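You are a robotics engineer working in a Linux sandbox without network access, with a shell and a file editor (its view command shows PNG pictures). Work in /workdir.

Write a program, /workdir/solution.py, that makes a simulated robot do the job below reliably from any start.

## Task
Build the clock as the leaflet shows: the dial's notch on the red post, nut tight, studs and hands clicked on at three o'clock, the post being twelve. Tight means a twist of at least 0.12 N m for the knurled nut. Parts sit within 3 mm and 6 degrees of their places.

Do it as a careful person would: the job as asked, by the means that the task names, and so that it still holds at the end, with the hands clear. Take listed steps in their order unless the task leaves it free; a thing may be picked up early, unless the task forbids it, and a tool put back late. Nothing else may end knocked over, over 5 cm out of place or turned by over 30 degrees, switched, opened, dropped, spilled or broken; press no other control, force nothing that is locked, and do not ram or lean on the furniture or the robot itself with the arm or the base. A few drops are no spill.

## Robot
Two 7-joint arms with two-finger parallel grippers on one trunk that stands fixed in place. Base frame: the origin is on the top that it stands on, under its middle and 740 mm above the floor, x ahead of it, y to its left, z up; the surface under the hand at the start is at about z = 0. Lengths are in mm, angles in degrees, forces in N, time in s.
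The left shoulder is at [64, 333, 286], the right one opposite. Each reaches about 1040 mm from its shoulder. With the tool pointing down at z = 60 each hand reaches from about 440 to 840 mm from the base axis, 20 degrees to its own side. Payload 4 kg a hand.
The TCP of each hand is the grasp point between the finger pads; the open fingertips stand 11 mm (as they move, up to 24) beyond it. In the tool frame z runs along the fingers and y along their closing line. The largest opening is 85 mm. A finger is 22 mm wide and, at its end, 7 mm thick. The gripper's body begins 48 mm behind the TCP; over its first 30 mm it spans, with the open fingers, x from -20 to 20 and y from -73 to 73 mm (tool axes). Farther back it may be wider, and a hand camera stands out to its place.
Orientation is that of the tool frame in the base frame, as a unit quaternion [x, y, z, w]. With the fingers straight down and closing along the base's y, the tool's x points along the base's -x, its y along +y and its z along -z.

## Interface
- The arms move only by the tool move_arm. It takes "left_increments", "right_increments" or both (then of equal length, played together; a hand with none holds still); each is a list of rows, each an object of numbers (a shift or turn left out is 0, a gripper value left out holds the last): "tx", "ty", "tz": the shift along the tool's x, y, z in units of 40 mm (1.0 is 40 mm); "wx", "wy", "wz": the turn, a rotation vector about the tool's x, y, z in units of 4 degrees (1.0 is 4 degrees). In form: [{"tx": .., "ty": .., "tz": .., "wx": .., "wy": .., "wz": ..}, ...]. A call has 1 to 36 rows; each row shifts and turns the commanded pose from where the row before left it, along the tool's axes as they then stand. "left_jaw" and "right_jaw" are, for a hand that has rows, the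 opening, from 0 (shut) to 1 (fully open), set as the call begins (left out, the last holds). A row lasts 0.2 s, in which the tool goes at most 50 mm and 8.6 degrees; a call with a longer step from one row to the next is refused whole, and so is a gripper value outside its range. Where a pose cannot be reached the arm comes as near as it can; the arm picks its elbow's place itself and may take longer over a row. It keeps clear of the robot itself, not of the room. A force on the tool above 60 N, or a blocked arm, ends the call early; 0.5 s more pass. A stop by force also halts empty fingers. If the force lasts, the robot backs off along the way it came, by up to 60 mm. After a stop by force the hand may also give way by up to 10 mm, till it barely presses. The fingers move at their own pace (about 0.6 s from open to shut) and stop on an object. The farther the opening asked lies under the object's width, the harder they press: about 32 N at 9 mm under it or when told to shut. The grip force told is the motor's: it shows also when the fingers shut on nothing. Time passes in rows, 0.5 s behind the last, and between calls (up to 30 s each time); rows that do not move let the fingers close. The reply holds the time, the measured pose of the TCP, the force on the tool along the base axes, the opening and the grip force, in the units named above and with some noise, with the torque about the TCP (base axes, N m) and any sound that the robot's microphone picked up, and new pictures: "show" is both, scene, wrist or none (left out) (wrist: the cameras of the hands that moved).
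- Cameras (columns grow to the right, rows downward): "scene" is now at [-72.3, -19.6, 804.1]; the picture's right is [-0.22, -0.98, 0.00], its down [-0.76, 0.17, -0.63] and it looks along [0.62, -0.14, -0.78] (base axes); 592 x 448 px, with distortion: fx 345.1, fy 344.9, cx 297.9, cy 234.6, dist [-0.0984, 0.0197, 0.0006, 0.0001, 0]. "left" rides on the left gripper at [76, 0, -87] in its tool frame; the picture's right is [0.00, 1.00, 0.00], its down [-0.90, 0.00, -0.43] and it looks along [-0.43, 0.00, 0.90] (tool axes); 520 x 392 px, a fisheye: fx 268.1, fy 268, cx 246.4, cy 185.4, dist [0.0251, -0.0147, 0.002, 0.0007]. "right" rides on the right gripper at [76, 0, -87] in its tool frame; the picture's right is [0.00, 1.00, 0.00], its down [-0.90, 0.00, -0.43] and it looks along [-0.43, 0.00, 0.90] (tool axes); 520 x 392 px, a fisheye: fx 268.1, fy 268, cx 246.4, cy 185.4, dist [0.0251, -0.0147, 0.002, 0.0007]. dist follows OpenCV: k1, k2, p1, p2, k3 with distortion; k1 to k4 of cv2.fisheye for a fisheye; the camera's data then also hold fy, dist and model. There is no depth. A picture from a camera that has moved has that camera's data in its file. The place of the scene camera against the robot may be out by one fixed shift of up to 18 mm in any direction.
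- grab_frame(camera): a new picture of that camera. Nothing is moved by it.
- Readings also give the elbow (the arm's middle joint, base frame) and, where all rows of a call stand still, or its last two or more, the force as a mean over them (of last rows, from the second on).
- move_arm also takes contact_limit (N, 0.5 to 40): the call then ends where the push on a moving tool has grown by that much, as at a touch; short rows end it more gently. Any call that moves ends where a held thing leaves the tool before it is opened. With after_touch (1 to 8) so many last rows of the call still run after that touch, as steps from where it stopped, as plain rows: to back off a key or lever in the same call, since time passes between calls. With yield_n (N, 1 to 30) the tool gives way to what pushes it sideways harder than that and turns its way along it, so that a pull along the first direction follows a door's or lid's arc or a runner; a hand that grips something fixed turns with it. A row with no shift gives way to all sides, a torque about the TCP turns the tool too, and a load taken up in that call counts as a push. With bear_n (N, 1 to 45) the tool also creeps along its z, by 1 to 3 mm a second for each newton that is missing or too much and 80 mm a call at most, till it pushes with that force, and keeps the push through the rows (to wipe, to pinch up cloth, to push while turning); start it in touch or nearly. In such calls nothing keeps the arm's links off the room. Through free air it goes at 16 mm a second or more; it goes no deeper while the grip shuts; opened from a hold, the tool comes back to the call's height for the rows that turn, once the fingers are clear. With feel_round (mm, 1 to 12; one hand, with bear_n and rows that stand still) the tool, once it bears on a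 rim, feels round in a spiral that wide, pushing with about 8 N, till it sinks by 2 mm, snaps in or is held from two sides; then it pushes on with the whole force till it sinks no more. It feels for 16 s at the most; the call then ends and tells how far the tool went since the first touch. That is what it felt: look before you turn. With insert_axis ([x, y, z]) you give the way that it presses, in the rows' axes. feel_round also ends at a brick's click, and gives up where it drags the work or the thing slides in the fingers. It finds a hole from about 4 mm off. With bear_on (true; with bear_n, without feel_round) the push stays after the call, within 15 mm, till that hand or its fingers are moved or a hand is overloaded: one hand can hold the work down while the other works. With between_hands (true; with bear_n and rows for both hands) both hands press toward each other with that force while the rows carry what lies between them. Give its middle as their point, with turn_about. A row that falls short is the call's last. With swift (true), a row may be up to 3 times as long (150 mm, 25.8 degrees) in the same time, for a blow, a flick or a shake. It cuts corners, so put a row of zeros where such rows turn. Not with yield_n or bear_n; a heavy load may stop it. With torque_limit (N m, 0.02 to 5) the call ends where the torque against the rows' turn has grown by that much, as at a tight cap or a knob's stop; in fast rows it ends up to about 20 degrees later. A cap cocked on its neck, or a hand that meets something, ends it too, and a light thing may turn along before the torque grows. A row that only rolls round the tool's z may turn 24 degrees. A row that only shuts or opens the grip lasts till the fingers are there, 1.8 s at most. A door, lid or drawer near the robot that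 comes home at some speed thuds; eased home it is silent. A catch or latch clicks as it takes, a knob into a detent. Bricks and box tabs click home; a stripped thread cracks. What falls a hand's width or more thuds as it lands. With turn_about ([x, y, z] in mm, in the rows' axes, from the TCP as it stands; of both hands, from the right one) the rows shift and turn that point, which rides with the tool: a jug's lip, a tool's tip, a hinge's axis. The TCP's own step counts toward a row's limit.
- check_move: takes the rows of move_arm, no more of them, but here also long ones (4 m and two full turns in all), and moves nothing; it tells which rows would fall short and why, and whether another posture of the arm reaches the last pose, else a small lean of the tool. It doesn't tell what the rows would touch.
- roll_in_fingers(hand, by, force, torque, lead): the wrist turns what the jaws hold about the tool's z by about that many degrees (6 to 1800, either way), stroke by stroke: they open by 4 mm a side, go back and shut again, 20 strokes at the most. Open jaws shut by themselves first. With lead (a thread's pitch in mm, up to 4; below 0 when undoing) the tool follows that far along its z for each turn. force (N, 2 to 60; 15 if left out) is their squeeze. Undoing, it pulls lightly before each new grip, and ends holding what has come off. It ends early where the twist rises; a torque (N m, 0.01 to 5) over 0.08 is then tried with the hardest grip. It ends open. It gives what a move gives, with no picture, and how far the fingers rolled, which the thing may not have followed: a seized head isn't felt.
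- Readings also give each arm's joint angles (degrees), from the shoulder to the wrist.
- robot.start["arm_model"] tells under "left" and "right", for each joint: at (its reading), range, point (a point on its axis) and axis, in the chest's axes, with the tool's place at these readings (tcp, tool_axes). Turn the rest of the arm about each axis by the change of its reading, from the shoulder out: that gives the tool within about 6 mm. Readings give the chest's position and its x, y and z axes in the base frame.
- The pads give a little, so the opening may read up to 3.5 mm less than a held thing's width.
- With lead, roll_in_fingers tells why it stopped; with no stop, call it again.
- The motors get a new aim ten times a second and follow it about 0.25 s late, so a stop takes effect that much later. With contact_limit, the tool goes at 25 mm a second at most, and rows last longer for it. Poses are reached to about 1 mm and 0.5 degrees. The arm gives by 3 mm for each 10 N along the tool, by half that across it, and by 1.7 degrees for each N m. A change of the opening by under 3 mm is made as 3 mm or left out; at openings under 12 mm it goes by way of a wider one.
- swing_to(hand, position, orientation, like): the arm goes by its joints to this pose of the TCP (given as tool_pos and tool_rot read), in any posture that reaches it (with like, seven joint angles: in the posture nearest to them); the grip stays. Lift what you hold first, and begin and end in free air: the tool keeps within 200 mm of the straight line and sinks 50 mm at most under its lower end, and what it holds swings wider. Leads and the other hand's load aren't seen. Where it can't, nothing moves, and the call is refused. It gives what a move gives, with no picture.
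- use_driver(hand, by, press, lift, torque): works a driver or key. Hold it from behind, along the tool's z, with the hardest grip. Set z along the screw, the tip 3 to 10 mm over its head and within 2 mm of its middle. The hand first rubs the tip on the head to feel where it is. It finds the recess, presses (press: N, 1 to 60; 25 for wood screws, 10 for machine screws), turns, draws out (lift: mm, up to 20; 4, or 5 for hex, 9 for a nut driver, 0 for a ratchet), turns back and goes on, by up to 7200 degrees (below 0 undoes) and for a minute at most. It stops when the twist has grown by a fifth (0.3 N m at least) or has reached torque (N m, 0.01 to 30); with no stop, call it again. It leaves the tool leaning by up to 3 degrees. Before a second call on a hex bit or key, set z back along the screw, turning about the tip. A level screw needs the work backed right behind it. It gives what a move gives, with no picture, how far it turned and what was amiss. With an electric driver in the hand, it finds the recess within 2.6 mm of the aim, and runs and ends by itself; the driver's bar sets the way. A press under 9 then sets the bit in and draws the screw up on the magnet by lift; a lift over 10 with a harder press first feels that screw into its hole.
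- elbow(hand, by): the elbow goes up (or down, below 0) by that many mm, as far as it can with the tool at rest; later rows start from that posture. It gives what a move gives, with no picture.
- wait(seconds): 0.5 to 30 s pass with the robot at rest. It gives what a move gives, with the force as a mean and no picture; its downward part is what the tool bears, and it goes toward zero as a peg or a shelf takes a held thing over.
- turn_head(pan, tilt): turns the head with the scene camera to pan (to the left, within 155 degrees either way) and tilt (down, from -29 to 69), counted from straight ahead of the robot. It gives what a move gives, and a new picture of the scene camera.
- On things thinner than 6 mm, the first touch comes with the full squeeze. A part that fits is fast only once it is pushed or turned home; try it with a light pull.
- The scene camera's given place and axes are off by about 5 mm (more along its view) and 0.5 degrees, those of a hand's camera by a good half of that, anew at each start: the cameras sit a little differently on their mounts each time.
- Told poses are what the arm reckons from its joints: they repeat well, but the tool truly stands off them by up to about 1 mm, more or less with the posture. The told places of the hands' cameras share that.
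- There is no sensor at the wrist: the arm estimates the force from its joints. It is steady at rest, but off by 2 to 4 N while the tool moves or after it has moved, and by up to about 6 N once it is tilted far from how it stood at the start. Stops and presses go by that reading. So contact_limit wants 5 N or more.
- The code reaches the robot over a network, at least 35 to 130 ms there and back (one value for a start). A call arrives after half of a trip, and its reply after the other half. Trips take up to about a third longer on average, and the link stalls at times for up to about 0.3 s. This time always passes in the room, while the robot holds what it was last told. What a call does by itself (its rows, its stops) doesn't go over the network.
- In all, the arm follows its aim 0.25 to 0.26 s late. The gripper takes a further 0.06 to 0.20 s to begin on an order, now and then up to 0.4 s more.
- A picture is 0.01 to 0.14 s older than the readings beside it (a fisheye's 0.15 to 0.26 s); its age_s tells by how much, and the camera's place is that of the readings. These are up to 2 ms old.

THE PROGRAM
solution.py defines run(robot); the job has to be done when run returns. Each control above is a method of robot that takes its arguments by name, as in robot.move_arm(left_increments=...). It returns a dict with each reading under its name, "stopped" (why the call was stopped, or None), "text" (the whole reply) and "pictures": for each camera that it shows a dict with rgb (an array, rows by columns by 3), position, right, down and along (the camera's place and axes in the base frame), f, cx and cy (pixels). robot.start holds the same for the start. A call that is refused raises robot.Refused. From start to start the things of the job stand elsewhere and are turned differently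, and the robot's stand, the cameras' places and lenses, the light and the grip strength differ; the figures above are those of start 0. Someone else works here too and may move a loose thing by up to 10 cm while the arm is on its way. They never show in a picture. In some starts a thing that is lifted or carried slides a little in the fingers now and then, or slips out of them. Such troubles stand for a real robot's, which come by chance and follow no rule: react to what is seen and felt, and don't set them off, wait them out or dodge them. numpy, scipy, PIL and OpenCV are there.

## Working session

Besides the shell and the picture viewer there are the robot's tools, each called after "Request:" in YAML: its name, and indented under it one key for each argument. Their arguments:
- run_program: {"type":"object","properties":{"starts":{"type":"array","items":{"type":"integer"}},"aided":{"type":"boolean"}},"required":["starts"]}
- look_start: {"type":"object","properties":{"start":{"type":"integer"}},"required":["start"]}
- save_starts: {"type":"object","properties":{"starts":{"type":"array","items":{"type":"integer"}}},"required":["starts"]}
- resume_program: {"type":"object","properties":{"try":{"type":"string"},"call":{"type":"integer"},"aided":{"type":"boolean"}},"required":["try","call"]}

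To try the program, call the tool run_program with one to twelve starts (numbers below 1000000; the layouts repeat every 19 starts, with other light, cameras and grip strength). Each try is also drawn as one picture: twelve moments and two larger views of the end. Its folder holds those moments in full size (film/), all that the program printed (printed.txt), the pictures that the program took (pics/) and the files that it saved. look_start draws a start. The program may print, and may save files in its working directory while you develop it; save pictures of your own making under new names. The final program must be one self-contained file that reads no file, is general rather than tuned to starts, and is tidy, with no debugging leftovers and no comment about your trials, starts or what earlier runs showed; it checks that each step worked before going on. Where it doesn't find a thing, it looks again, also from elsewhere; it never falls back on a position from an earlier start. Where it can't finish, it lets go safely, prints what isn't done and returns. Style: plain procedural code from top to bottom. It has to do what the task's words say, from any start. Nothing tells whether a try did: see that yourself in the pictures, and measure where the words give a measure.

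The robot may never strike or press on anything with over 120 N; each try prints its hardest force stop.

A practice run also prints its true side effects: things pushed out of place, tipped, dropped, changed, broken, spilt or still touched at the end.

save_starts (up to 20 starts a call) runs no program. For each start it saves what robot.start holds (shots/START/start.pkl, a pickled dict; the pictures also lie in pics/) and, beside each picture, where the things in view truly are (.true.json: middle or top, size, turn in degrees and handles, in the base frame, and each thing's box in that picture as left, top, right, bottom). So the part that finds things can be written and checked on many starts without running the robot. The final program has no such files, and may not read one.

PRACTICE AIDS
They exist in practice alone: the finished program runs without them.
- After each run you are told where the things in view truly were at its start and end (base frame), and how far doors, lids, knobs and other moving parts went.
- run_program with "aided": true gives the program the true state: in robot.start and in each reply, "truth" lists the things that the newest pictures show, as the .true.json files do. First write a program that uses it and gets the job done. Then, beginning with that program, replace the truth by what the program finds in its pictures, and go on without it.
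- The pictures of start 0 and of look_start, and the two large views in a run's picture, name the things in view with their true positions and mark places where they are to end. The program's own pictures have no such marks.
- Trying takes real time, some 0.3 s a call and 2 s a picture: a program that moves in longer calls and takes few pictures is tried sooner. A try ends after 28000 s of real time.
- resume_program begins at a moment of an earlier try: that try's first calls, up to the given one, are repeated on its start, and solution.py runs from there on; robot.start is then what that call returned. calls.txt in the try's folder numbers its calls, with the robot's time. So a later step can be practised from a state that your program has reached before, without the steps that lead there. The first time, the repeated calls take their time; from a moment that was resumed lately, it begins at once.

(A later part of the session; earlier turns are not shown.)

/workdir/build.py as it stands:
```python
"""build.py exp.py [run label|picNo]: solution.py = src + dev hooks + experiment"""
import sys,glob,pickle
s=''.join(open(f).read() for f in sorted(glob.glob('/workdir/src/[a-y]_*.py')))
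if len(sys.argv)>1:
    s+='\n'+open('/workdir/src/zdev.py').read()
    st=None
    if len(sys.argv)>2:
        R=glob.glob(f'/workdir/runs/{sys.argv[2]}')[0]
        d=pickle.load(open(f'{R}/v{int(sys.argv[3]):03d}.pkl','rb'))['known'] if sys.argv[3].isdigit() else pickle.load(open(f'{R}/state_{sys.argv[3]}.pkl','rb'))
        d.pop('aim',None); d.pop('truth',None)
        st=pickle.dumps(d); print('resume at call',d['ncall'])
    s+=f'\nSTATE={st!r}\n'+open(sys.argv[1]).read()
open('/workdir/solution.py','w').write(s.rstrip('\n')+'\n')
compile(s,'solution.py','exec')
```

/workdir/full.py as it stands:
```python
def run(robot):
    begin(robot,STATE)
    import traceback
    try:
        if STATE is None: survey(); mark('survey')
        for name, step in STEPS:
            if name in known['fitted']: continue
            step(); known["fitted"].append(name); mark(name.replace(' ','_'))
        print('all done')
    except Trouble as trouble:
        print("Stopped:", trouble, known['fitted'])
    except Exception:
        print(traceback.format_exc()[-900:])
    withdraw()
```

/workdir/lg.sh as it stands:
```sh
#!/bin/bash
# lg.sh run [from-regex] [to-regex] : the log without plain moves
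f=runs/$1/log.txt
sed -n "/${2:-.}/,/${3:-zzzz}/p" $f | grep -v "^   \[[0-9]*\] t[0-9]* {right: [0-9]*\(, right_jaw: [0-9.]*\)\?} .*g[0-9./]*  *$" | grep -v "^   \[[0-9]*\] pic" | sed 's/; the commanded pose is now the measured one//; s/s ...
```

View /workdir/v/m170.png

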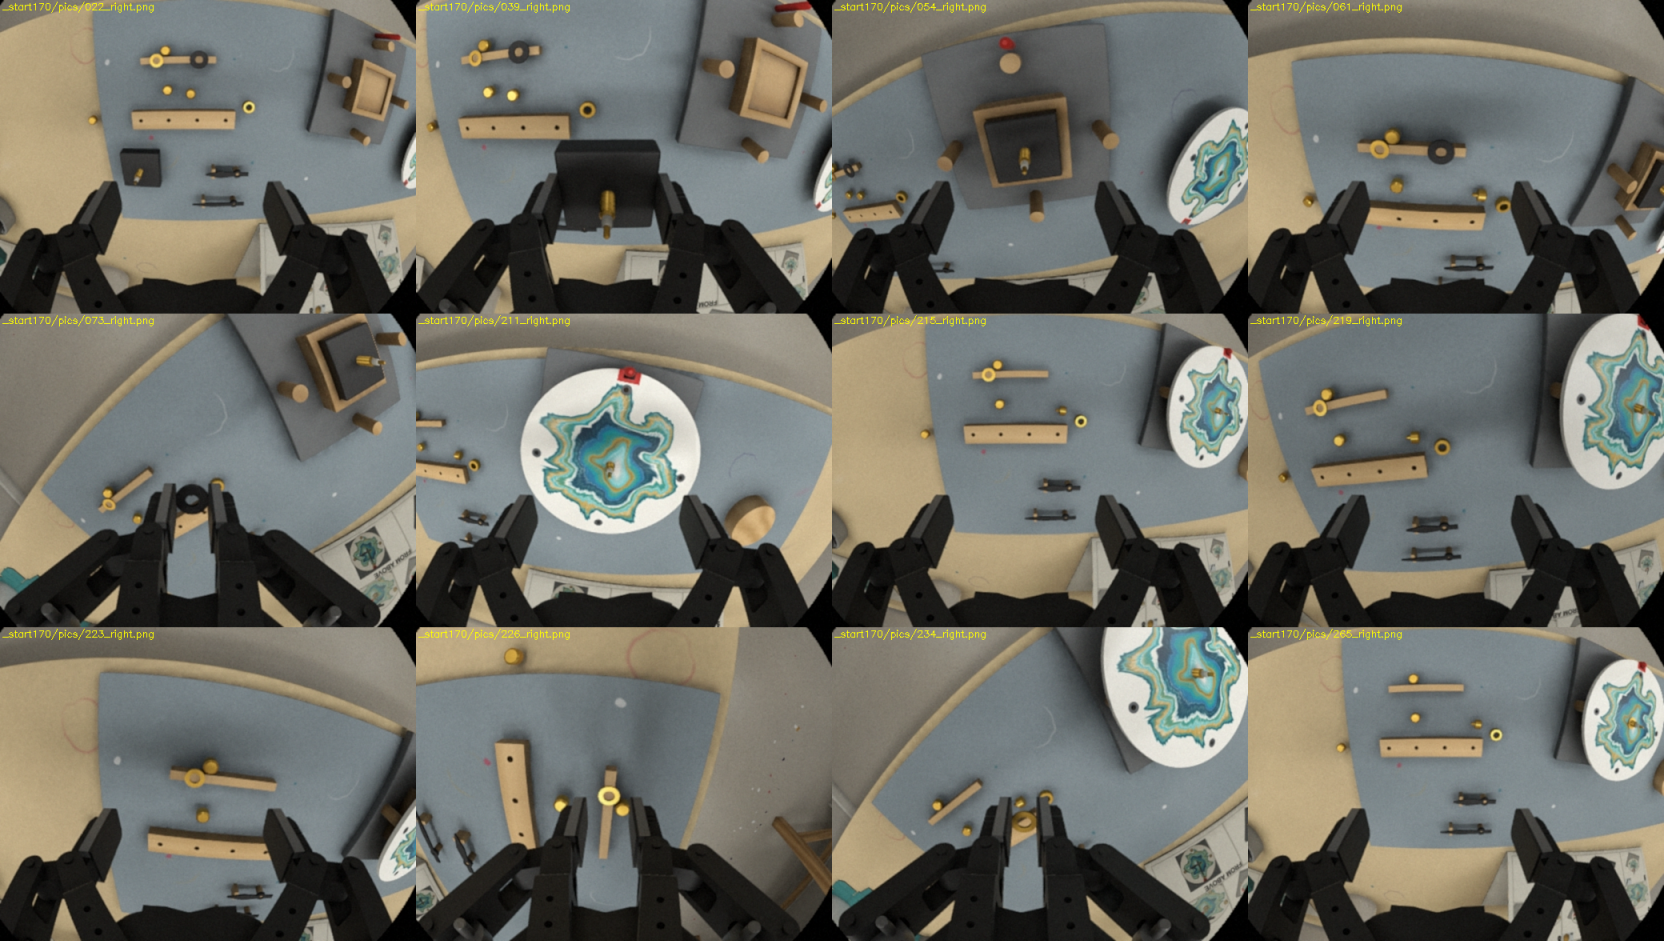

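```bash
cd /workdir && python build.py full.py; cat lg3.sh
```

```text
#!/bin/bash
# compact recovery log
./lg.sh "$@" | grep "DROP\|found\|grasp\|drag\|threaded\|Stopped\|mark\|left the\|candidates\|heard" | grep -v snap | sed "s/'offset'.*'tips'/'tips'/; s/'entry'.*'room'/'room'/; s/'//g; s/  */ /g; s/\(\.[0-9][0-9]\)[0-9]*/\1/g" | cut -c1-${W:-150}
```

Request:
run_program:
  starts: [183,184,185,186,187,188,189,190,191,192,193,194]
  aided: true

```text
start 183: the program ran to its end; ended at 937 s after 519 calls; force stops 0; side effects: none; picture: runs/073_start183/film.png
truly, at the start (base frame, mm): clock jig middle [614.0, -419.0, 38.0], turned 130.0 degrees; clock movement middle [661.0, -198.0, 30.0], turned -163.0 degrees; rubber washer middle [557.0, -143.0, 17.0], turned 135.0 degrees; poured dial middle [808.0, -556.0, 39.0], turned 100.0 degrees; brass washer middle [521.0, -108.0, 17.0], turned 135.0 degrees; knurled nut middle [555.0, -310.0, 10.0], turned 174.0 degrees; hour stud middle [595.0, -146.0, 13.0], turned -44.0 degrees; hour stud middle [440.0, -183.0, 13.0], turned -147.0 degrees; hour stud middle [518.0, -125.0, 12.0], turned 158.0 degrees; hour stud middle [397.0, -132.0, 13.0], turned 93.0 degrees; hour hand middle [477.0, -280.0, 21.0], turned 135.0 degrees; minute hand middle [432.0, -312.0, 21.0], turned 45.0 degrees; leaflet middle [461.0, -617.0, 133.0], turned 141.0 degrees; clock work board middle [665.0, -382.0, 18.0], turned 135.0 degrees
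truly, at the end (base frame, mm): clock jig middle [614.0, -419.0, 38.0], turned 130.0 degrees; clock movement middle [618.0, -415.0, 60.0], turned 40.0 degrees; rubber washer middle [618.0, -415.0, 54.0], turned 13.0 degrees; poured dial middle [618.0, -415.0, 58.0], turned 130.0 degrees; brass washer middle [619.0, -415.0, 62.0], turned 8.0 degrees; knurled nut middle [618.0, -415.0, 66.0], turned -176.0 degrees; hour stud middle [566.0, -460.0, 62.0], turned -57.0 degrees; hour stud middle [663.0, -467.0, 62.0], turned 95.0 degrees; hour stud middle [574.0, -362.0, 62.0], turned -174.0 degrees; hour stud middle [671.0, -370.0, 62.0], turned -106.0 degrees; hour hand middle [609.0, -404.0, 74.0], turned 131.0 degrees; minute hand middle [600.0, -430.0, 81.0], turned 130.0 degrees; clock work board middle [665.0, -381.0, 18.0], turned 135.0 degrees; leaflet middle [461.0, -617.0, 133.0], turned 141.0 degrees
all done

start 184: the program ran to its end; ended at 689 s after 399 calls; force stops 0; side effects: none; picture: runs/073_start184/film.png
truly, at the start (base frame, mm): clock jig middle [609.0, -367.0, 38.0], turned 135.0 degrees; clock movement middle [543.0, -199.0, 30.0], turned 139.0 degrees; rubber washer middle [521.0, -108.0, 17.0], turned 135.0 degrees; poured dial middle [773.0, -521.0, 39.0], turned 100.0 degrees; brass washer middle [486.0, -72.0, 17.0], turned 135.0 degrees; knurled nut middle [491.0, -269.0, 10.0], turned -98.0 degrees; hour stud middle [445.0, -202.0, 13.0], turned -114.0 degrees; hour stud middle [467.0, -159.0, 19.0], turned -45.0 degrees; hour stud middle [429.0, -173.0, 13.0], turned 94.0 degrees; hour stud middle [338.0, -82.0, 7.0], turned 145.0 degrees; hour hand middle [442.0, -245.0, 21.0], turned 135.0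 degrees; minute hand middle [396.0, -277.0, 21.0], turned 45.0 degrees; leaflet middle [378.0, -528.0, 133.0], turned 128.0 degrees; clock work board middle [629.0, -346.0, 18.0], turned 135.0 degrees
truly, at the end (base frame, mm): clock jig middle [609.0, -367.0, 38.0], turned 135.0 degrees; clock movement middle [613.0, -362.0, 60.0], turned -45.0 degrees; rubber washer middle [613.0, -363.0, 54.0], turned 8.0 degrees; poured dial middle [613.0, -362.0, 58.0], turned 135.0 degrees; brass washer middle [613.0, -362.0, 62.0], turned -5.0 degrees; knurled nut middle [613.0, -362.0, 66.0], turned -142.0 degrees; hour stud middle [565.0, -412.0, 62.0], turned -108.0 degrees; hour stud middle [564.0, -314.0, 62.0], turned -128.0 degrees; hour stud middle [662.0, -411.0, 62.0], turned -170.0 degrees; hour stud middle [662.0, -313.0, 62.0], turned -50.0 degrees; hour hand middle [603.0, -352.0, 74.0], turned 135.0 degrees; minute hand middle [596.0, -379.0, 81.0], turned 135.0 degrees; clock work board middle [629.0, -347.0, 18.0], turned 135.0 degrees; leaflet middle [378.0, -528.0, 133.0], turned 128.0 degrees
all done

start 185: the program ran to its end; ended at 757 s after 417 calls; force stops 0; side effects: none; picture: runs/073_start185/film.png
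truly, at the start (base frame, mm): clock jig middle [726.0, -394.0, 38.0], turned -46.0 degrees; clock movement middle [377.0, -269.0, 30.0], turned 80.0 degrees; rubber washer middle [592.0, -178.0, 17.0], turned 135.0 degrees; poured dial middle [843.0, -592.0, 39.0], turned 100.0 degrees; brass washer middle [557.0, -143.0, 17.0], turned 135.0 degrees; knurled nut middle [575.0, -319.0, 10.0], turned -28.0 degrees; hour stud middle [607.0, -242.0, 13.0], turned -14.0 degrees; hour stud middle [481.0, -213.0, 13.0], turned 24.0 degrees; hour stud middle [521.0, -167.0, 13.0], turned -43.0 degrees; hour stud middle [436.0, -174.0, 13.0], turned -73.0 degrees; hour hand middle [513.0, -315.0, 21.0], turned 135.0 degrees; minute hand middle [467.0, -347.0, 21.0], turned 45.0 degrees; leaflet middle [441.0, -559.0, 133.0], turned 133.0 degrees
truly, at the end (base frame, mm): clock jig middle [726.0, -394.0, 38.0], turned -46.0 degrees; clock movement middle [721.0, -398.0, 60.0], turned 44.0 degrees; rubber washer middle [722.0, -397.0, 54.0], turned 9.0 degrees; poured dial middle [721.0, -397.0, 58.0], turned -46.0 degrees; brass washer middle [721.0, -397.0, 62.0], turned -11.0 degrees; knurled nut middle [721.0, -398.0, 66.0], turned -90.0 degrees; hour stud middle [769.0, -447.0, 62.0], turned -102.0 degrees; hour stud middle [673.0, -347.0, 62.0], turned -75.0 degrees; hour stud middle [771.0, -349.0, 62.0], turned -51.0 degrees; hour stud middle [671.0, -445.0, 62.0], turned -79.0 degrees; hour hand middle [731.0, -408.0, 74.0], turned -47.0 degrees; minute hand middle [739.0, -381.0, 81.0], turned -46.0 degrees; clock work board middle [700.0, -417.0, 18.0], turned 135.0 degrees; leaflet middle [441.0, -559.0, 133.0], turned 133.0 degrees
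all done

start 186: the program ran to its end; ended at 720 s after 395 calls; force stops 0; side effects: none; picture: runs/073_start186/film.png
truly, at the start (base frame, mm): clock jig middle [550.0, -377.0, 38.0], turned 44.0 degrees; clock movement middle [600.0, -150.0, 30.0], turned 116.0 degrees; rubber washer middle [522.0, -108.0, 17.0], turned 135.0 degrees; poured dial middle [773.0, -521.0, 39.0], turned 100.0 degrees; brass washer middle [486.0, -72.0, 17.0], turned 135.0 degrees; knurled nut middle [491.0, -259.0, 10.0], turned 66.0 degrees; hour stud middle [520.0, -166.0, 13.0], turned -153.0 degrees; hour stud middle [474.0, -121.0, 13.0], turned 58.0 degrees; hour stud middle [439.0, -167.0, 13.0], turned 31.0 degrees; hour stud middle [460.0, -59.0, 13.0], turned 149.0 degrees; hour hand middle [442.0, -244.0, 21.0], turned 135.0 degrees; minute hand middle [396.0, -277.0, 21.0], turned 45.0 degrees; leaflet middle [382.0, -505.0, 133.0], turned 132.0 degrees; clock work board middle [629.0, -346.0, 18.0], turned 135.0 degrees
truly, at the end (base frame, mm): clock jig middle [550.0, -376.0, 38.0], turned 44.0 degrees; clock movement middle [553.0, -380.0, 60.0], turned -136.0 degrees; rubber washer middle [553.0, -380.0, 54.0], turned 5.0 degrees; poured dial middle [554.0, -380.0, 58.0], turned 44.0 degrees; brass washer middle [554.0, -380.0, 62.0], turned 3.0 degrees; knurled nut middle [553.0, -380.0, 66.0], turned 68.0 degrees; hour stud middle [601.0, -430.0, 62.0], turned -60.0 degrees; hour stud middle [506.0, -330.0, 62.0], turned -36.0 degrees; hour stud middle [504.0, -428.0, 62.0], turned 34.0 degrees; hour stud middle [603.0, -333.0, 62.0], turned 23.0 degrees; hour hand middle [564.0, -371.0, 74.0], turned 42.0 degrees; minute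 hand middle [537.0, -363.0, 81.0], turned 44.0 degrees; clock work board middle [630.0, -346.0, 18.0], turned 135.0 degrees; leaflet middle [382.0, -505.0, 133.0], turned 132.0 degrees
all done

start 187: the program ran to its end; ended at 707 s after 404 calls; force stops 0; side effects: none; picture: runs/073_start187/film.png
truly, at the start (base frame, mm): clock jig middle [645.0, -472.0, 38.0], turned 135.0 degrees; clock movement middle [629.0, -284.0, 30.0], turned -125.0 degrees; rubber washer middle [557.0, -214.0, 17.0], turned 135.0 degrees; poured dial middle [808.0, -627.0, 39.0], turned 100.0 degrees; brass washer middle [522.0, -178.0, 17.0], turned 135.0 degrees; knurled nut middle [568.0, -381.0, 10.0], turned -86.0 degrees; hour stud middle [479.0, -307.0, 13.0], turned 129.0 degrees; hour stud middle [438.0, -272.0, 13.0], turned -115.0 degrees; hour stud middle [477.0, -240.0, 19.0], turned -45.0 degrees; hour stud middle [361.0, -201.0, 7.0], turned 47.0 degrees; hour hand middle [477.0, -351.0, 21.0], turned 135.0 degrees; minute hand middle [432.0, -383.0, 21.0], turned 45.0 degrees; leaflet middle [441.0, -664.0, 133.0], turned 127.0 degrees; clock work board middle [665.0, -452.0, 18.0], turned 135.0 degrees
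truly, at the end (base frame, mm): clock jig middle [645.0, -472.0, 38.0], turned 135.0 degrees; clock movement middle [649.0, -468.0, 60.0], turned 45.0 degrees; rubber washer middle [648.0, -468.0, 54.0], turned 19.0 degrees; poured dial middle [649.0, -468.0, 58.0], turned 135.0 degrees; brass washer middle [649.0, -468.0, 62.0], turned 175.0 degrees; knurled nut middle [649.0, -468.0, 66.0], turned -78.0 degrees; hour stud middle [600.0, -517.0, 62.0], turned 145.0 degrees; hour stud middle [698.0, -516.0, 62.0], turned -19.0 degrees; hour stud middle [697.0, -419.0, 62.0], turned 143.0 degrees; hour stud middle [600.0, -419.0, 62.0], turned -49.0 degrees; hour hand middle [638.0, -458.0, 74.0], turned 135.0 degrees; minute hand middle [632.0, -486.0, 81.0], turned 138.0 degrees; clock work board middle [665.0, -452.0, 18.0], turned 135.0 degrees; leaflet middle [441.0, -664.0, 133.0], turned 127.0 degrees
all done

start 188: the program ran to its end; ended at 797 s after 439 calls; force stops 0; side effects: none; picture: runs/073_start188/film.png
truly, at the start (base frame, mm): clock jig middle [603.0, -392.0, 38.0], turned 132.0 degrees; clock movement middle [619.0, -204.0, 30.0], turned -47.0 degrees; rubber washer middle [536.0, -111.0, 17.0], turned 135.0 degrees; poured dial middle [790.0, -523.0, 39.0], turned 100.0 degrees; brass washer middle [501.0, -76.0, 17.0], turned 135.0 degrees; knurled nut middle [526.0, -260.0, 10.0], turned -131.0 degrees; hour stud middle [461.0, -181.0, 13.0], turned 131.0 degrees; hour stud middle [406.0, -152.0, 13.0], turned -146.0 degrees; hour stud middle [462.0, -107.0, 13.0], turned -55.0 degrees; hour stud middle [419.0, -50.0, 13.0], turned 21.0 degrees; hour hand middle [458.0, -249.0, 21.0], turned 135.0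 degrees; minute hand middle [412.0, -281.0, 21.0], turned 45.0 degrees; leaflet middle [407.0, -577.0, 133.0], turned 141.0 degrees; clock work board middle [646.0, -349.0, 18.0], turned 135.0 degrees
truly, at the end (base frame, mm): clock jig middle [604.0, -392.0, 38.0], turned 132.0 degrees; clock movement middle [608.0, -388.0, 60.0], turned 132.0 degrees; rubber washer middle [608.0, -388.0, 54.0], turned 3.0 degrees; poured dial middle [608.0, -388.0, 58.0], turned 131.0 degrees; brass washer middle [608.0, -388.0, 62.0], turned -13.0 degrees; knurled nut middle [608.0, -388.0, 66.0], turned 176.0 degrees; hour stud middle [556.0, -434.0, 62.0], turned 122.0 degrees; hour stud middle [660.0, -343.0, 62.0], turned 29.0 degrees; hour stud middle [653.0, -440.0, 62.0], turned 28.0 degrees; hour stud middle [562.0, -337.0, 62.0], turned -85.0 degrees; hour hand middle [598.0, -377.0, 74.0], turned 130.0 degrees; minute hand middle [589.0, -403.0, 81.0], turned 129.0 degrees; clock work board middle [646.0, -349.0, 18.0], turned 135.0 degrees; leaflet middle [407.0, -577.0, 133.0], turned 141.0 degrees
all done

start 189: the program ran to its end; ended at 883 s after 494 calls; force stops 0; side effects: none; picture: runs/073_start189/film.png
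truly, at the start (base frame, mm): clock jig middle [723.0, -323.0, 38.0], turned -51.0 degrees; clock movement middle [395.0, -189.0, 30.0], turned 134.0 degrees; rubber washer middle [557.0, -143.0, 17.0], turned 135.0 degrees; poured dial middle [808.0, -556.0, 39.0], turned 100.0 degrees; brass washer middle [522.0, -108.0, 17.0], turned 135.0 degrees; knurled nut middle [561.0, -230.0, 10.0], turned -77.0 degrees; hour stud middle [520.0, -165.0, 13.0], turned 176.0 degrees; hour stud middle [537.0, -107.0, 13.0], turned -51.0 degrees; hour stud middle [504.0, -142.0, 13.0], turned 63.0 degrees; hour stud middle [400.0, -92.0, 7.0], turned 133.0 degrees; hour hand middle [477.0, -280.0, 21.0], turned 135.0 degrees; minute hand middle [432.0, -312.0, 21.0], turned 45.0 degrees; leaflet middle [493.0, -642.0, 133.0], turned 127.0 degrees; clock work board middle [665.0, -382.0, 18.0], turned 135.0 degrees
truly, at the end (base frame, mm): clock jig middle [723.0, -323.0, 38.0], turned -51.0 degrees; clock movement middle [718.0, -327.0, 60.0], turned 128.0 degrees; rubber washer middle [718.0, -327.0, 54.0], turned 12.0 degrees; poured dial middle [718.0, -326.0, 58.0], turned -52.0 degrees; brass washer middle [718.0, -327.0, 62.0], turned -13.0 degrees; knurled nut middle [718.0, -327.0, 66.0], turned -110.0 degrees; hour stud middle [664.0, -369.0, 62.0], turned 163.0 degrees; hour stud middle [760.0, -380.0, 62.0], turned 27.0 degrees; hour stud middle [772.0, -283.0, 62.0], turned 60.0 degrees; hour stud middle [675.0, -272.0, 62.0], turned 23.0 degrees; hour hand middle [727.0, -338.0, 74.0], turned -51.0 degrees; minute hand middle [736.0, -312.0, 81.0], turned -50.0 degrees; clock work board middle [665.0, -382.0, 18.0], turned 135.0 degrees; leaflet middle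 [493.0, -642.0, 133.0], turned 127.0 degrees
all done

start 190: the program ran to its end; ended at 719 s after 398 calls; force stops 0; side effects: none; picture: runs/073_start190/film.png
truly, at the start (base frame, mm): clock jig middle [583.0, -329.0, 38.0], turned 134.0 degrees; clock movement middle [527.0, -118.0, 30.0], turned -41.0 degrees; rubber washer middle [498.0, -69.0, 17.0], turned 134.0 degrees; poured dial middle [744.0, -485.0, 39.0], turned 99.0 degrees; brass washer middle [464.0, -33.0, 17.0], turned 134.0 degrees; knurled nut middle [523.0, -193.0, 10.0], turned 104.0 degrees; hour stud middle [431.0, -137.0, 13.0], turned -152.0 degrees; hour stud middle [543.0, -53.0, 13.0], turned 35.0 degrees; hour stud middle [491.0, -30.0, 13.0], turned 170.0 degrees; hour stud middle [474.0, 3.0, 13.0], turned 62.0 degrees; hour hand middle [417.0, -205.0, 21.0], turned 134.0 degrees; minute hand middle [371.0, -236.0, 21.0], turned 44.0 degrees; leaflet middle [471.0, -609.0, 133.0], turned 138.0 degrees; clock work board middle [603.0, -309.0, 18.0], turned 134.0 degrees
truly, at the end (base frame, mm): clock jig middle [583.0, -329.0, 38.0], turned 134.0 degrees; clock movement middle [587.0, -324.0, 60.0], turned 135.0 degrees; rubber washer middle [587.0, -325.0, 54.0], turned 16.0 degrees; poured dial middle [587.0, -324.0, 58.0], turned 134.0 degrees; brass washer middle [587.0, -324.0, 62.0], turned 4.0 degrees; knurled nut middle [587.0, -324.0, 66.0], turned 53.0 degrees; hour stud middle [539.0, -275.0, 62.0], turned 122.0 degrees; hour stud middle [637.0, -277.0, 62.0], turned -143.0 degrees; hour stud middle [635.0, -374.0, 62.0], turned -103.0 degrees; hour stud middle [537.0, -372.0, 62.0], turned 55.0 degrees; hour hand middle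 [577.0, -314.0, 74.0], turned 134.0 degrees; minute hand middle [570.0, -341.0, 81.0], turned 135.0 degrees; clock work board middle [603.0, -309.0, 18.0], turned 134.0 degrees
all done

start 191: the program ran to its end; ended at 1141 s after 624 calls; force stops 0; side effects: none; picture: runs/073_start191/film.png
truly, at the start (base frame, mm): clock jig middle [618.0, -343.0, 38.0], turned 137.0 degrees; clock movement middle [368.0, -83.0, 30.0], turned -152.0 degrees; rubber washer middle [522.0, -108.0, 17.0], turned 135.0 degrees; poured dial middle [773.0, -521.0, 39.0], turned 100.0 degrees; brass washer middle [486.0, -72.0, 17.0], turned 135.0 degrees; knurled nut middle [551.0, -241.0, 10.0], turned -134.0 degrees; hour stud middle [552.0, -92.0, 13.0], turned -133.0 degrees; hour stud middle [498.0, -137.0, 13.0], turned -16.0 degrees; hour stud middle [404.0, -145.0, 13.0], turned 29.0 degrees; hour stud middle [392.0, -8.0, 7.0], turned -125.0 degrees; hour hand middle [442.0, -244.0, 21.0], turned 135.0 degrees; minute hand middle [396.0, -277.0, 21.0], turned 45.0 degrees; leaflet middle [446.0, -555.0, 133.0], turned 135.0 degrees; clock work board middle [629.0, -346.0, 18.0], turned 135.0 degrees
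truly, at the end (base frame, mm): clock jig middle [618.0, -343.0, 38.0], turned 138.0 degrees; clock movement middle [622.0, -338.0, 60.0], turned 48.0 degrees; rubber washer middle [622.0, -338.0, 54.0], turned 17.0 degrees; poured dial middle [622.0, -337.0, 58.0], turned 138.0 degrees; brass washer middle [621.0, -337.0, 62.0], turned -6.0 degrees; knurled nut middle [622.0, -338.0, 66.0], turned -144.0 degrees; hour stud middle [576.0, -388.0, 62.0], turned -140.0 degrees; hour stud middle [668.0, -286.0, 62.0], turned 41.0 degrees; hour stud middle [673.0, -384.0, 62.0], turned -164.0 degrees; hour stud middle [571.0, -291.0, 62.0], turned -92.0 degrees; hour hand middle [611.0, -328.0, 74.0], turned 138.0 degrees; minute hand middle [605.0, -355.0, 81.0], turned 137.0 degrees; clock work board middle [630.0, -346.0, 18.0], turned 135.0 degrees; leaflet middle [446.0, -555.0, 133.0], turned 135.0 degrees
all done

start 192: the program ran to its end; ended at 798 s after 439 calls; force stops 0; side effects: none; picture: runs/073_start192/film.png
truly, at the start (base frame, mm): clock jig middle [591.0, -339.0, 38.0], turned 134.0 degrees; clock movement middle [660.0, -218.0, 30.0], turned 134.0 degrees; rubber washer middle [506.0, -80.0, 17.0], turned 134.0 degrees; poured dial middle [752.0, -496.0, 39.0], turned 99.0 degrees; brass washer middle [471.0, -44.0, 17.0], turned 134.0 degrees; knurled nut middle [501.0, -217.0, 10.0], turned -46.0 degrees; hour stud middle [540.0, -121.0, 13.0], turned 57.0 degrees; hour stud middle [446.0, -63.0, 13.0], turned -2.0 degrees; hour stud middle [476.0, -16.0, 13.0], turned 156.0 degrees; hour stud middle [364.0, -87.0, 13.0], turned -26.0 degrees; hour hand middle [425.0, -215.0, 21.0], turned 134.0 degrees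; minute hand middle [379.0, -247.0, 21.0], turned 44.0 degrees; leaflet middle [473.0, -615.0, 133.0], turned 141.0 degrees; clock work board middle [611.0, -319.0, 18.0], turned 134.0 degrees
truly, at the end (base frame, mm): clock jig middle [591.0, -340.0, 38.0], turned 134.0 degrees; clock movement middle [595.0, -335.0, 60.0], turned -46.0 degrees; rubber washer middle [595.0, -335.0, 54.0], turned 22.0 degrees; poured dial middle [595.0, -335.0, 58.0], turned 134.0 degrees; brass washer middle [595.0, -335.0, 62.0], turned 2.0 degrees; knurled nut middle [595.0, -335.0, 66.0], turned -86.0 degrees; hour stud middle [645.0, -288.0, 62.0], turned -120.0 degrees; hour stud middle [548.0, -286.0, 62.0], turned -100.0 degrees; hour stud middle [546.0, -383.0, 62.0], turned 74.0 degrees; hour stud middle [643.0, -385.0, 62.0], turned 54.0 degrees; hour hand middle [586.0, -324.0, 74.0], turned 132.0 degrees; minute hand middle [578.0, -351.0, 81.0], turned 132.0 degrees; clock work board middle [611.0, -320.0, 18.0], turned 134.0 degrees
all done

start 193: the program ran to its end; ended at 970 s after 572 calls; force stops 0; side effects: none; picture: runs/073_start193/film.png
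truly, at the start (base frame, mm): clock jig middle [618.0, -222.0, 38.0], turned 135.0 degrees; clock movement middle [397.0, 112.0, 29.0], turned -100.0 degrees; rubber washer middle [532.0, 37.0, 17.0], turned 135.0 degrees; poured dial middle [780.0, -379.0, 39.0], turned 100.0 degrees; brass washer middle [497.0, 73.0, 17.0], turned 135.0 degrees; knurled nut middle [608.0, -59.0, 10.0], turned -119.0 degrees; hour stud middle [512.0, 16.0, 13.0], turned 136.0 degrees; hour stud middle [486.0, 31.0, 13.0], turned 35.0 degrees; hour stud middle [417.0, 11.0, 13.0], turned -50.0 degrees; hour stud middle [494.0, 108.0, 13.0], turned 57.0 degrees; hour hand middle [452.0, -99.0, 21.0], turned 135.0 degrees; minute hand middle [406.0, -131.0, 21.0], turned 44.0 degrees; leaflet middle [489.0, -470.0, 133.0], turned 132.0 degrees; clock work board middle [638.0, -203.0, 18.0], turned 135.0 degrees
truly, at the end (base frame, mm): clock jig middle [618.0, -222.0, 38.0], turned 135.0 degrees; clock movement middle [622.0, -218.0, 60.0], turned 45.0 degrees; rubber washer middle [622.0, -218.0, 54.0], turned 21.0 degrees; poured dial middle [622.0, -218.0, 58.0], turned 135.0 degrees; brass washer middle [622.0, -217.0, 62.0], turned 3.0 degrees; knurled nut middle [622.0, -218.0, 66.0], turned -178.0 degrees; hour stud middle [573.0, -169.0, 62.0], turned 82.0 degrees; hour stud middle [670.0, -169.0, 62.0], turned 60.0 degrees; hour stud middle [671.0, -266.0, 62.0], turned 35.0 degrees; hour stud middle [573.0, -267.0, 62.0], turned 54.0 degrees; hour hand middle [612.0, -208.0, 74.0], turned 135.0 degrees; minute hand middle [605.0, -235.0, 81.0], turned 135.0 degrees; clock work board middle [638.0, -202.0, 18.0], turned 135.0 degrees
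all done

start 194: the program ran to its end; ended at 913 s after 507 calls; force stops 0; side effects: none; picture: runs/073_start194/film.png
truly, at the start (base frame, mm): clock jig middle [645.0, -472.0, 38.0], turned 135.0 degrees; clock movement middle [680.0, -309.0, 30.0], turned 43.0 degrees; rubber washer middle [557.0, -214.0, 17.0], turned 135.0 degrees; poured dial middle [808.0, -627.0, 39.0], turned 100.0 degrees; brass washer middle [522.0, -178.0, 17.0], turned 135.0 degrees; knurled nut middle [602.0, -361.0, 10.0], turned -148.0 degrees; hour stud middle [578.0, -266.0, 13.0], turned 80.0 degrees; hour stud middle [539.0, -174.0, 13.0], turned 161.0 degrees; hour stud middle [509.0, -224.0, 13.0], turned -88.0 degrees; hour stud middle [475.0, -177.0, 13.0], turned -171.0 degrees; hour hand middle [477.0, -351.0, 21.0], turned 135.0 degrees; minute hand middle [432.0, -383.0, 21.0], turned 45.0 degrees; leaflet middle [425.0, -639.0, 133.0], turned 140.0 degrees; clock work board middle [665.0, -452.0, 18.0], turned 135.0 degrees
truly, at the end (base frame, mm): clock jig middle [644.0, -472.0, 38.0], turned 135.0 degrees; clock movement middle [648.0, -468.0, 60.0], turned -135.0 degrees; rubber washer middle [648.0, -467.0, 54.0], turned 176.0 degrees; poured dial middle [648.0, -467.0, 58.0], turned 135.0 degrees; brass washer middle [647.0, -467.0, 62.0], turned 6.0 degrees; knurled nut middle [648.0, -468.0, 66.0], turned -121.0 degrees; hour stud middle [697.0, -516.0, 62.0], turned 173.0 degrees; hour stud middle [599.0, -419.0, 62.0], turned 107.0 degrees; hour stud middle [600.0, -517.0, 62.0], turned -52.0 degrees; hour stud middle [696.0, -418.0, 62.0], turned 5.0 degrees; hour hand middle [638.0, -457.0, 74.0], turned 134.0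 degrees; minute hand middle [631.0, -485.0, 81.0], turned 135.0 degrees; clock work board middle [665.0, -452.0, 18.0], turned 135.0 degrees; leaflet middle [425.0, -639.0, 133.0], turned 140.0 degrees
all done
```

```bash
cd /workdir; for d in runs/073_start*; do echo "$d: left=$(grep -c 'left the tool' $d/log.txt) grasps=$(grep -c '  grasp' $d/log.txt) found=$(grep '  found' $d/log.txt | sed 's/  found //; s/ \[.*//' | tr '\n' ',' | sed 's/hour hand/H/g; s/minute hand/M/g; s/rubber washer/R/g; s/brass washer/B/g') dial=$(grep -c 'dial lowered' $d/log.txt) rec=$(grep -c 'recover:' $d/log.txt)"; done
```

```text
runs/073_start183: left=0 grasps=14 found=movement,R,nut,B,nut,stud,pin-up stud,lying stud,stud,stud,lying stud,lying stud,stud,H,M, dial=1 rec=0
runs/073_start184: left=0 grasps=10 found=movement,R,nut,B,nut,stud,stud,stud,stud,H,M, dial=1 rec=0
runs/073_start185: left=0 grasps=10 found=movement,R,nut,B,nut,stud,stud,stud,stud,H,M, dial=1 rec=0
runs/073_start186: left=0 grasps=10 found=movement,R,nut,B,nut,stud,stud,stud,stud,H,M, dial=1 rec=0
runs/073_start187: left=0 grasps=10 found=movement,R,nut,B,nut,stud,stud,stud,stud,H,M, dial=1 rec=0
runs/073_start188: left=0 grasps=10 found=movement,R,nut,B,nut,stud,stud,stud,stud,H,M, dial=1 rec=0
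runs/073_start189: left=0 grasps=10 found=movement,R,nut,B,nut,stud,stud,stud,stud,H,M, dial=2 rec=0
runs/073_start190: left=1 grasps=10 found=movement,R,nut,B,nut,stud,stud,stud,stud,H,M, dial=1 rec=0
runs/073_start191: left=1 grasps=20 found=movement,R,nut,B,nut,stud,stud,pin-up stud,lying stud,lying stud,lying stud,stud,pin-up stud,lying stud,lying stud,stud,pin-up stud,lying stud,stud,H,M, dial=1 rec=0
runs/073_start192: left=0 grasps=12 found=movement,R,nut,B,nut,pin-up stud,lying stud,stud,stud,stud,stud,H,M, dial=1 rec=0
runs/073_start193: left=0 grasps=16 found=movement,R,nut,B,nut,stud,stud,lying stud,lying stud,stud,lying stud,lying stud,stud,lying stud,stud,H,M, dial=1 rec=0
runs/073_start194: left=0 grasps=14 found=movement,R,nut,B,nut,pin-up stud,lying stud,stud,stud,stud,lying stud,lying stud,stud,H,M, dial=1 rec=0
```

```bash
cd /workdir && grep -n "left the tool" runs/073_start19[01]/log.txt | cut -c1-260; echo; grep -A200 "mark nut" runs/073_start191/log.txt | grep -v "^   \[" | head -0; sed -n '/mark nut/,/mark studs/p' runs/073_start191/log.txt | grep -v "^   \[" | grep -v "candidates\|track\|last look" | sed "s/'offset'.*'tips'/'tips'/; s/'entry'.*'room'/'room'/; s/'//g; s/  */ /g; s/\(\.[0-9][0-9]\)[0-9]*/\1/g" | cut -c1-130; echo; sed -n '/mark rubber/,/mark dial/p' runs/073_start189/log.txt | grep -v "^   \[" | cut -c1-140
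```

```text
runs/073_start190/log.txt:74:   [56] t88 {right: 3, right_jaw: 0.22} p[497.5, -68.4, 36.8] e[-0.6 -0.  -0. ] F[0.1, 0.8, 1.4] g19.6/1.8 stopped in row 3 (right hand): the held thing left the tool; the commanded pose is now the measured one 
runs/073_start191/log.txt:348:   [269] t545 {right: 15} p[432.3, -170.7, 70.8] e[-62.5  54.5   0.1] F[-1.6, -0.3, -0.4] g3.2/0.1 stopped in row 5 (right hand): the held thing left the tool; the commanded pose is now the measured one 

== mark nut call 215
 found stud [551.35 -91.98 10.98 0. ] 0.89
 grasp ({lean: 0, yaw: 230.0, tips: 1.5, room: 3, opening: 22}, np.float64(-130.00))
 in hand stud [0.74 0. ] 0.42 true -0.34
 lowered to [ 0.09 -0.12 4.2 ]
 felt to [-0.01 0.28 -0.7 ]
 pushed to [ 0.19 0.58 -1.7 ] [-5.7 2.8 18.4] False
 pressed to [ 0.75 -0.24 -0.35] [-4. 0.7 19.8] True
 found stud [ 403.63 -145.11 9.8 0. ] 0.83
 grasp ({lean: 0, yaw: 230.0, tips: 1.5, room: 3, opening: 22}, np.float64(-130.00))
 found pin-up stud [ 445.94 -172.71 5.04 0. ] 0.51
 grasp ({lean: 0, yaw: 60.0, tips: 1.5, room: 3, opening: 22}, np.float64(59.99))
 free spot 108.9 [ 130. -110. 13.] -270.0
 found lying stud [ 614.51 -173.77 5.33 107.34] 0.61
 grasp ({lean: 0, yaw: 0.0, tips: 1.5, room: 3, opening: 22}, np.float64(-252.66))
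 in hand stud [-0.04 0. ] 0.35 true -0.71
 lowered to [0.06 0.23 4.95]
 felt to [3.66 0.93 0.25]
 stood at [3.66 0.93 0.25]
 found lying stud [ 572.13 -295.81 62.27 167.99] 0.5
 grasp ({lean: 0, yaw: 0.0, tips: 1.5, room: 3, opening: 22}, np.float64(-192.00))
 in hand stud [2.82 0. ] 0.42 true -0.59
 lowered to [-0.03 -0.13 3.08]
 stood at [-0.03 -0.13 3.08]
 found lying stud [ 570.18 -293.47 60.22 336.38] 0.62
 grasp ({lean: 0, yaw: 0.0, tips: 1.5, room: 3, opening: 22}, np.float64(-23.62))
 in hand stud [-0.25 0. ] 0.42 true 0.34
 lowered to [-0.03 0.53 4.3 ]
 felt to [ 0.17 -2.87 -0.3 ]
 stood at [ 0.17 -2.87 -0.3 ]
 found stud [ 570.77 -292.43 61.28 0. ] 0.76
 grasp ({lean: 0, yaw: 150.0, tips: 1.5, room: 3, opening: 22}, np.float64(-210.0))
 in hand stud [0.93 0. ] 0.5 true 0.20
 lowered to [-0.03 0.19 1.61]
 pushed to [ 0.07 -0.01 -1.99] [-0.7 1.1 16.3] True
 found pin-up stud [ 497.93 -137.4 4.84 0. ] 0.67
 grasp ({lean: 0, yaw: 230.0, tips: 1.5, room: 3, opening: 22}, np.float64(-130.00))
 free spot 108.9 [ 130. -110. 13.] -270.0
 found lying stud [ 615.2 -172.73 5.45 102.26] 0.70
 grasp ({lean: 0, yaw: 0.0, tips: 1.5, room: 3, opening: 22}, np.float64(-257.73))
 in hand stud [-0.86 0. ] 0.28 true -0.39
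 lowered to [-0.11 -0.09 4.61]
 felt to [ 0.79 2.61 -1.09]
 stood at [ 0.79 2.61 -1.09]
 found lying stud [ 576.63 -296.9 59.08 127.25] 0.54
 grasp ({lean: 0, yaw: 0.0, tips: 1.5, room: 3, opening: 22}, np.float64(-232.75))
 in hand stud [0.72 0. ] 0.21 true 0.52
 lowered to [ 0.06 -0.11 5.17]
 felt to [ 1.16 -0.71 -0.93]
 stood at [ 1.16 -0.71 -0.93]
 found stud [ 570.07 -291.74 61.16 0. ] 0.78
 grasp ({lean: 0, yaw: 150.0, tips: 1.5, room: 3, opening: 22}, np.float64(-210.0))
 in hand stud [-0.5 0. ] 1.0 true -1.60
 lowered to [0.04 0.22 3.8 ]
 felt to [ 3.44 0.32 -1.8 ]
 pushed to [ 3.44 0.32 -1.8 ] [-4.1 2. 8.1] False
 pressed to [ 0.25 0.12 -0.45] [-5. -0.1 16.7] True
 found pin-up stud [392.06 -8.52 -2.27 0. ] 0.64
 grasp ({lean: 0, yaw: 230.0, tips: 1.5, room: 3, opening: 22}, np.float64(-130.00))
 free spot 108.9 [ 130. -110. 13.] -270.0
 found lying stud [ 615.56 -173.09 5.86 103.5 ] 0.70
 grasp ({lean: 0, yaw: 0.0, tips: 1.5, room: 3, opening: 22}, np.float64(-256.50))
 in hand stud [-0.18 0. ] 0.21 true -0.14
 lowered to [0.02 0.35 4.95]
 felt to [-0.18 0.45 -0.55]
 stood at [-0.18 0.45 -0.55]
 found stud [ 569.98 -291.95 61.42 0. ] 0.78
 grasp ({lean: 0, yaw: 150.0, tips: 1.5, room: 3, opening: 22}, np.float64(-210.0))
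 in hand stud [0.35 0. ] 0.78 true 0.04
 lowered to [ 0.13 -0.06 2.3 ]
 pushed to [ 0.63 0.34 -1.5 ] [-2.9 0.5 17. ] False
 pressed to [-0.34 0.35 -0.35] [-7. 0.6 20.3] True
== mark studs call 550

== mark rubber_washer call 87
  dial [ 807.69 -556.04   36.    189.72] 0.98989898989899
  pinch rooms [-11, -11, -10, -1, 6, 17, 17, 16, 16, 22]
  dial way 309.6984545263765 final 281.48934279419393 missing -123.0213864359799
  dial [ 808.35 -555.73   36.    123.76] 0.9696969696969697
  pinch rooms [-11, -11, -10, -2, 5, 17, 17, 17, 16, 22]
  dial way 309.6984545263765 final 281.48934279419393 missing -57.06010055451472
  dial [ 810.05 -557.06   36.     71.78] 0.9696969696969697
  pinch rooms [-10, -10, -10, -2, 5, 18, 17, 17, 17, 22]
  dial way 309.6984545263765 final 281.48934279419393 missing -5.083863342628945
  track [ 0.12 -0.23  0.   -0.04] 0.9775280898876404
  dial lowered to [-2.37 -1.81 84.51]
  pinch rooms [-10, -11, -9, -1, 8, 17, 17, 16, 17, 24]
  dial [ 806.53 -557.43   36.     71.26] 0.9797979797979798
  pinch rooms [-10, -10, -10, -1, 8, 17, 17, 16, 17, 24]
  dial way 304.6984545263765 final 281.45393130035086 missing -9.557662848744911
  dial [ 805.88 -557.43   36.     63.18] 0.9696969696969697
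  pinch rooms [-10, -11, -9, 0, 8, 17, 17, 16, 16, 24]
  dial way 304.6984545263765 final 281.45393130035086 missing -1.4768114864118047
  track [-0.28  0.07  0.   -0.04] 0.9886363636363636
  dial lowered to [-0.17  0.1  65.51]
  dial on jig [-0.58  0.42 54.95 -0.28  0.09 -0.07] 0.9502762430939227
== mark dial call 156
```

```bash
cd /workdir && python final.py && cp solution.py sol_074.py && cp -r src src_bak074
```

```text
unused top: set()
1819 lines; longest 130
```

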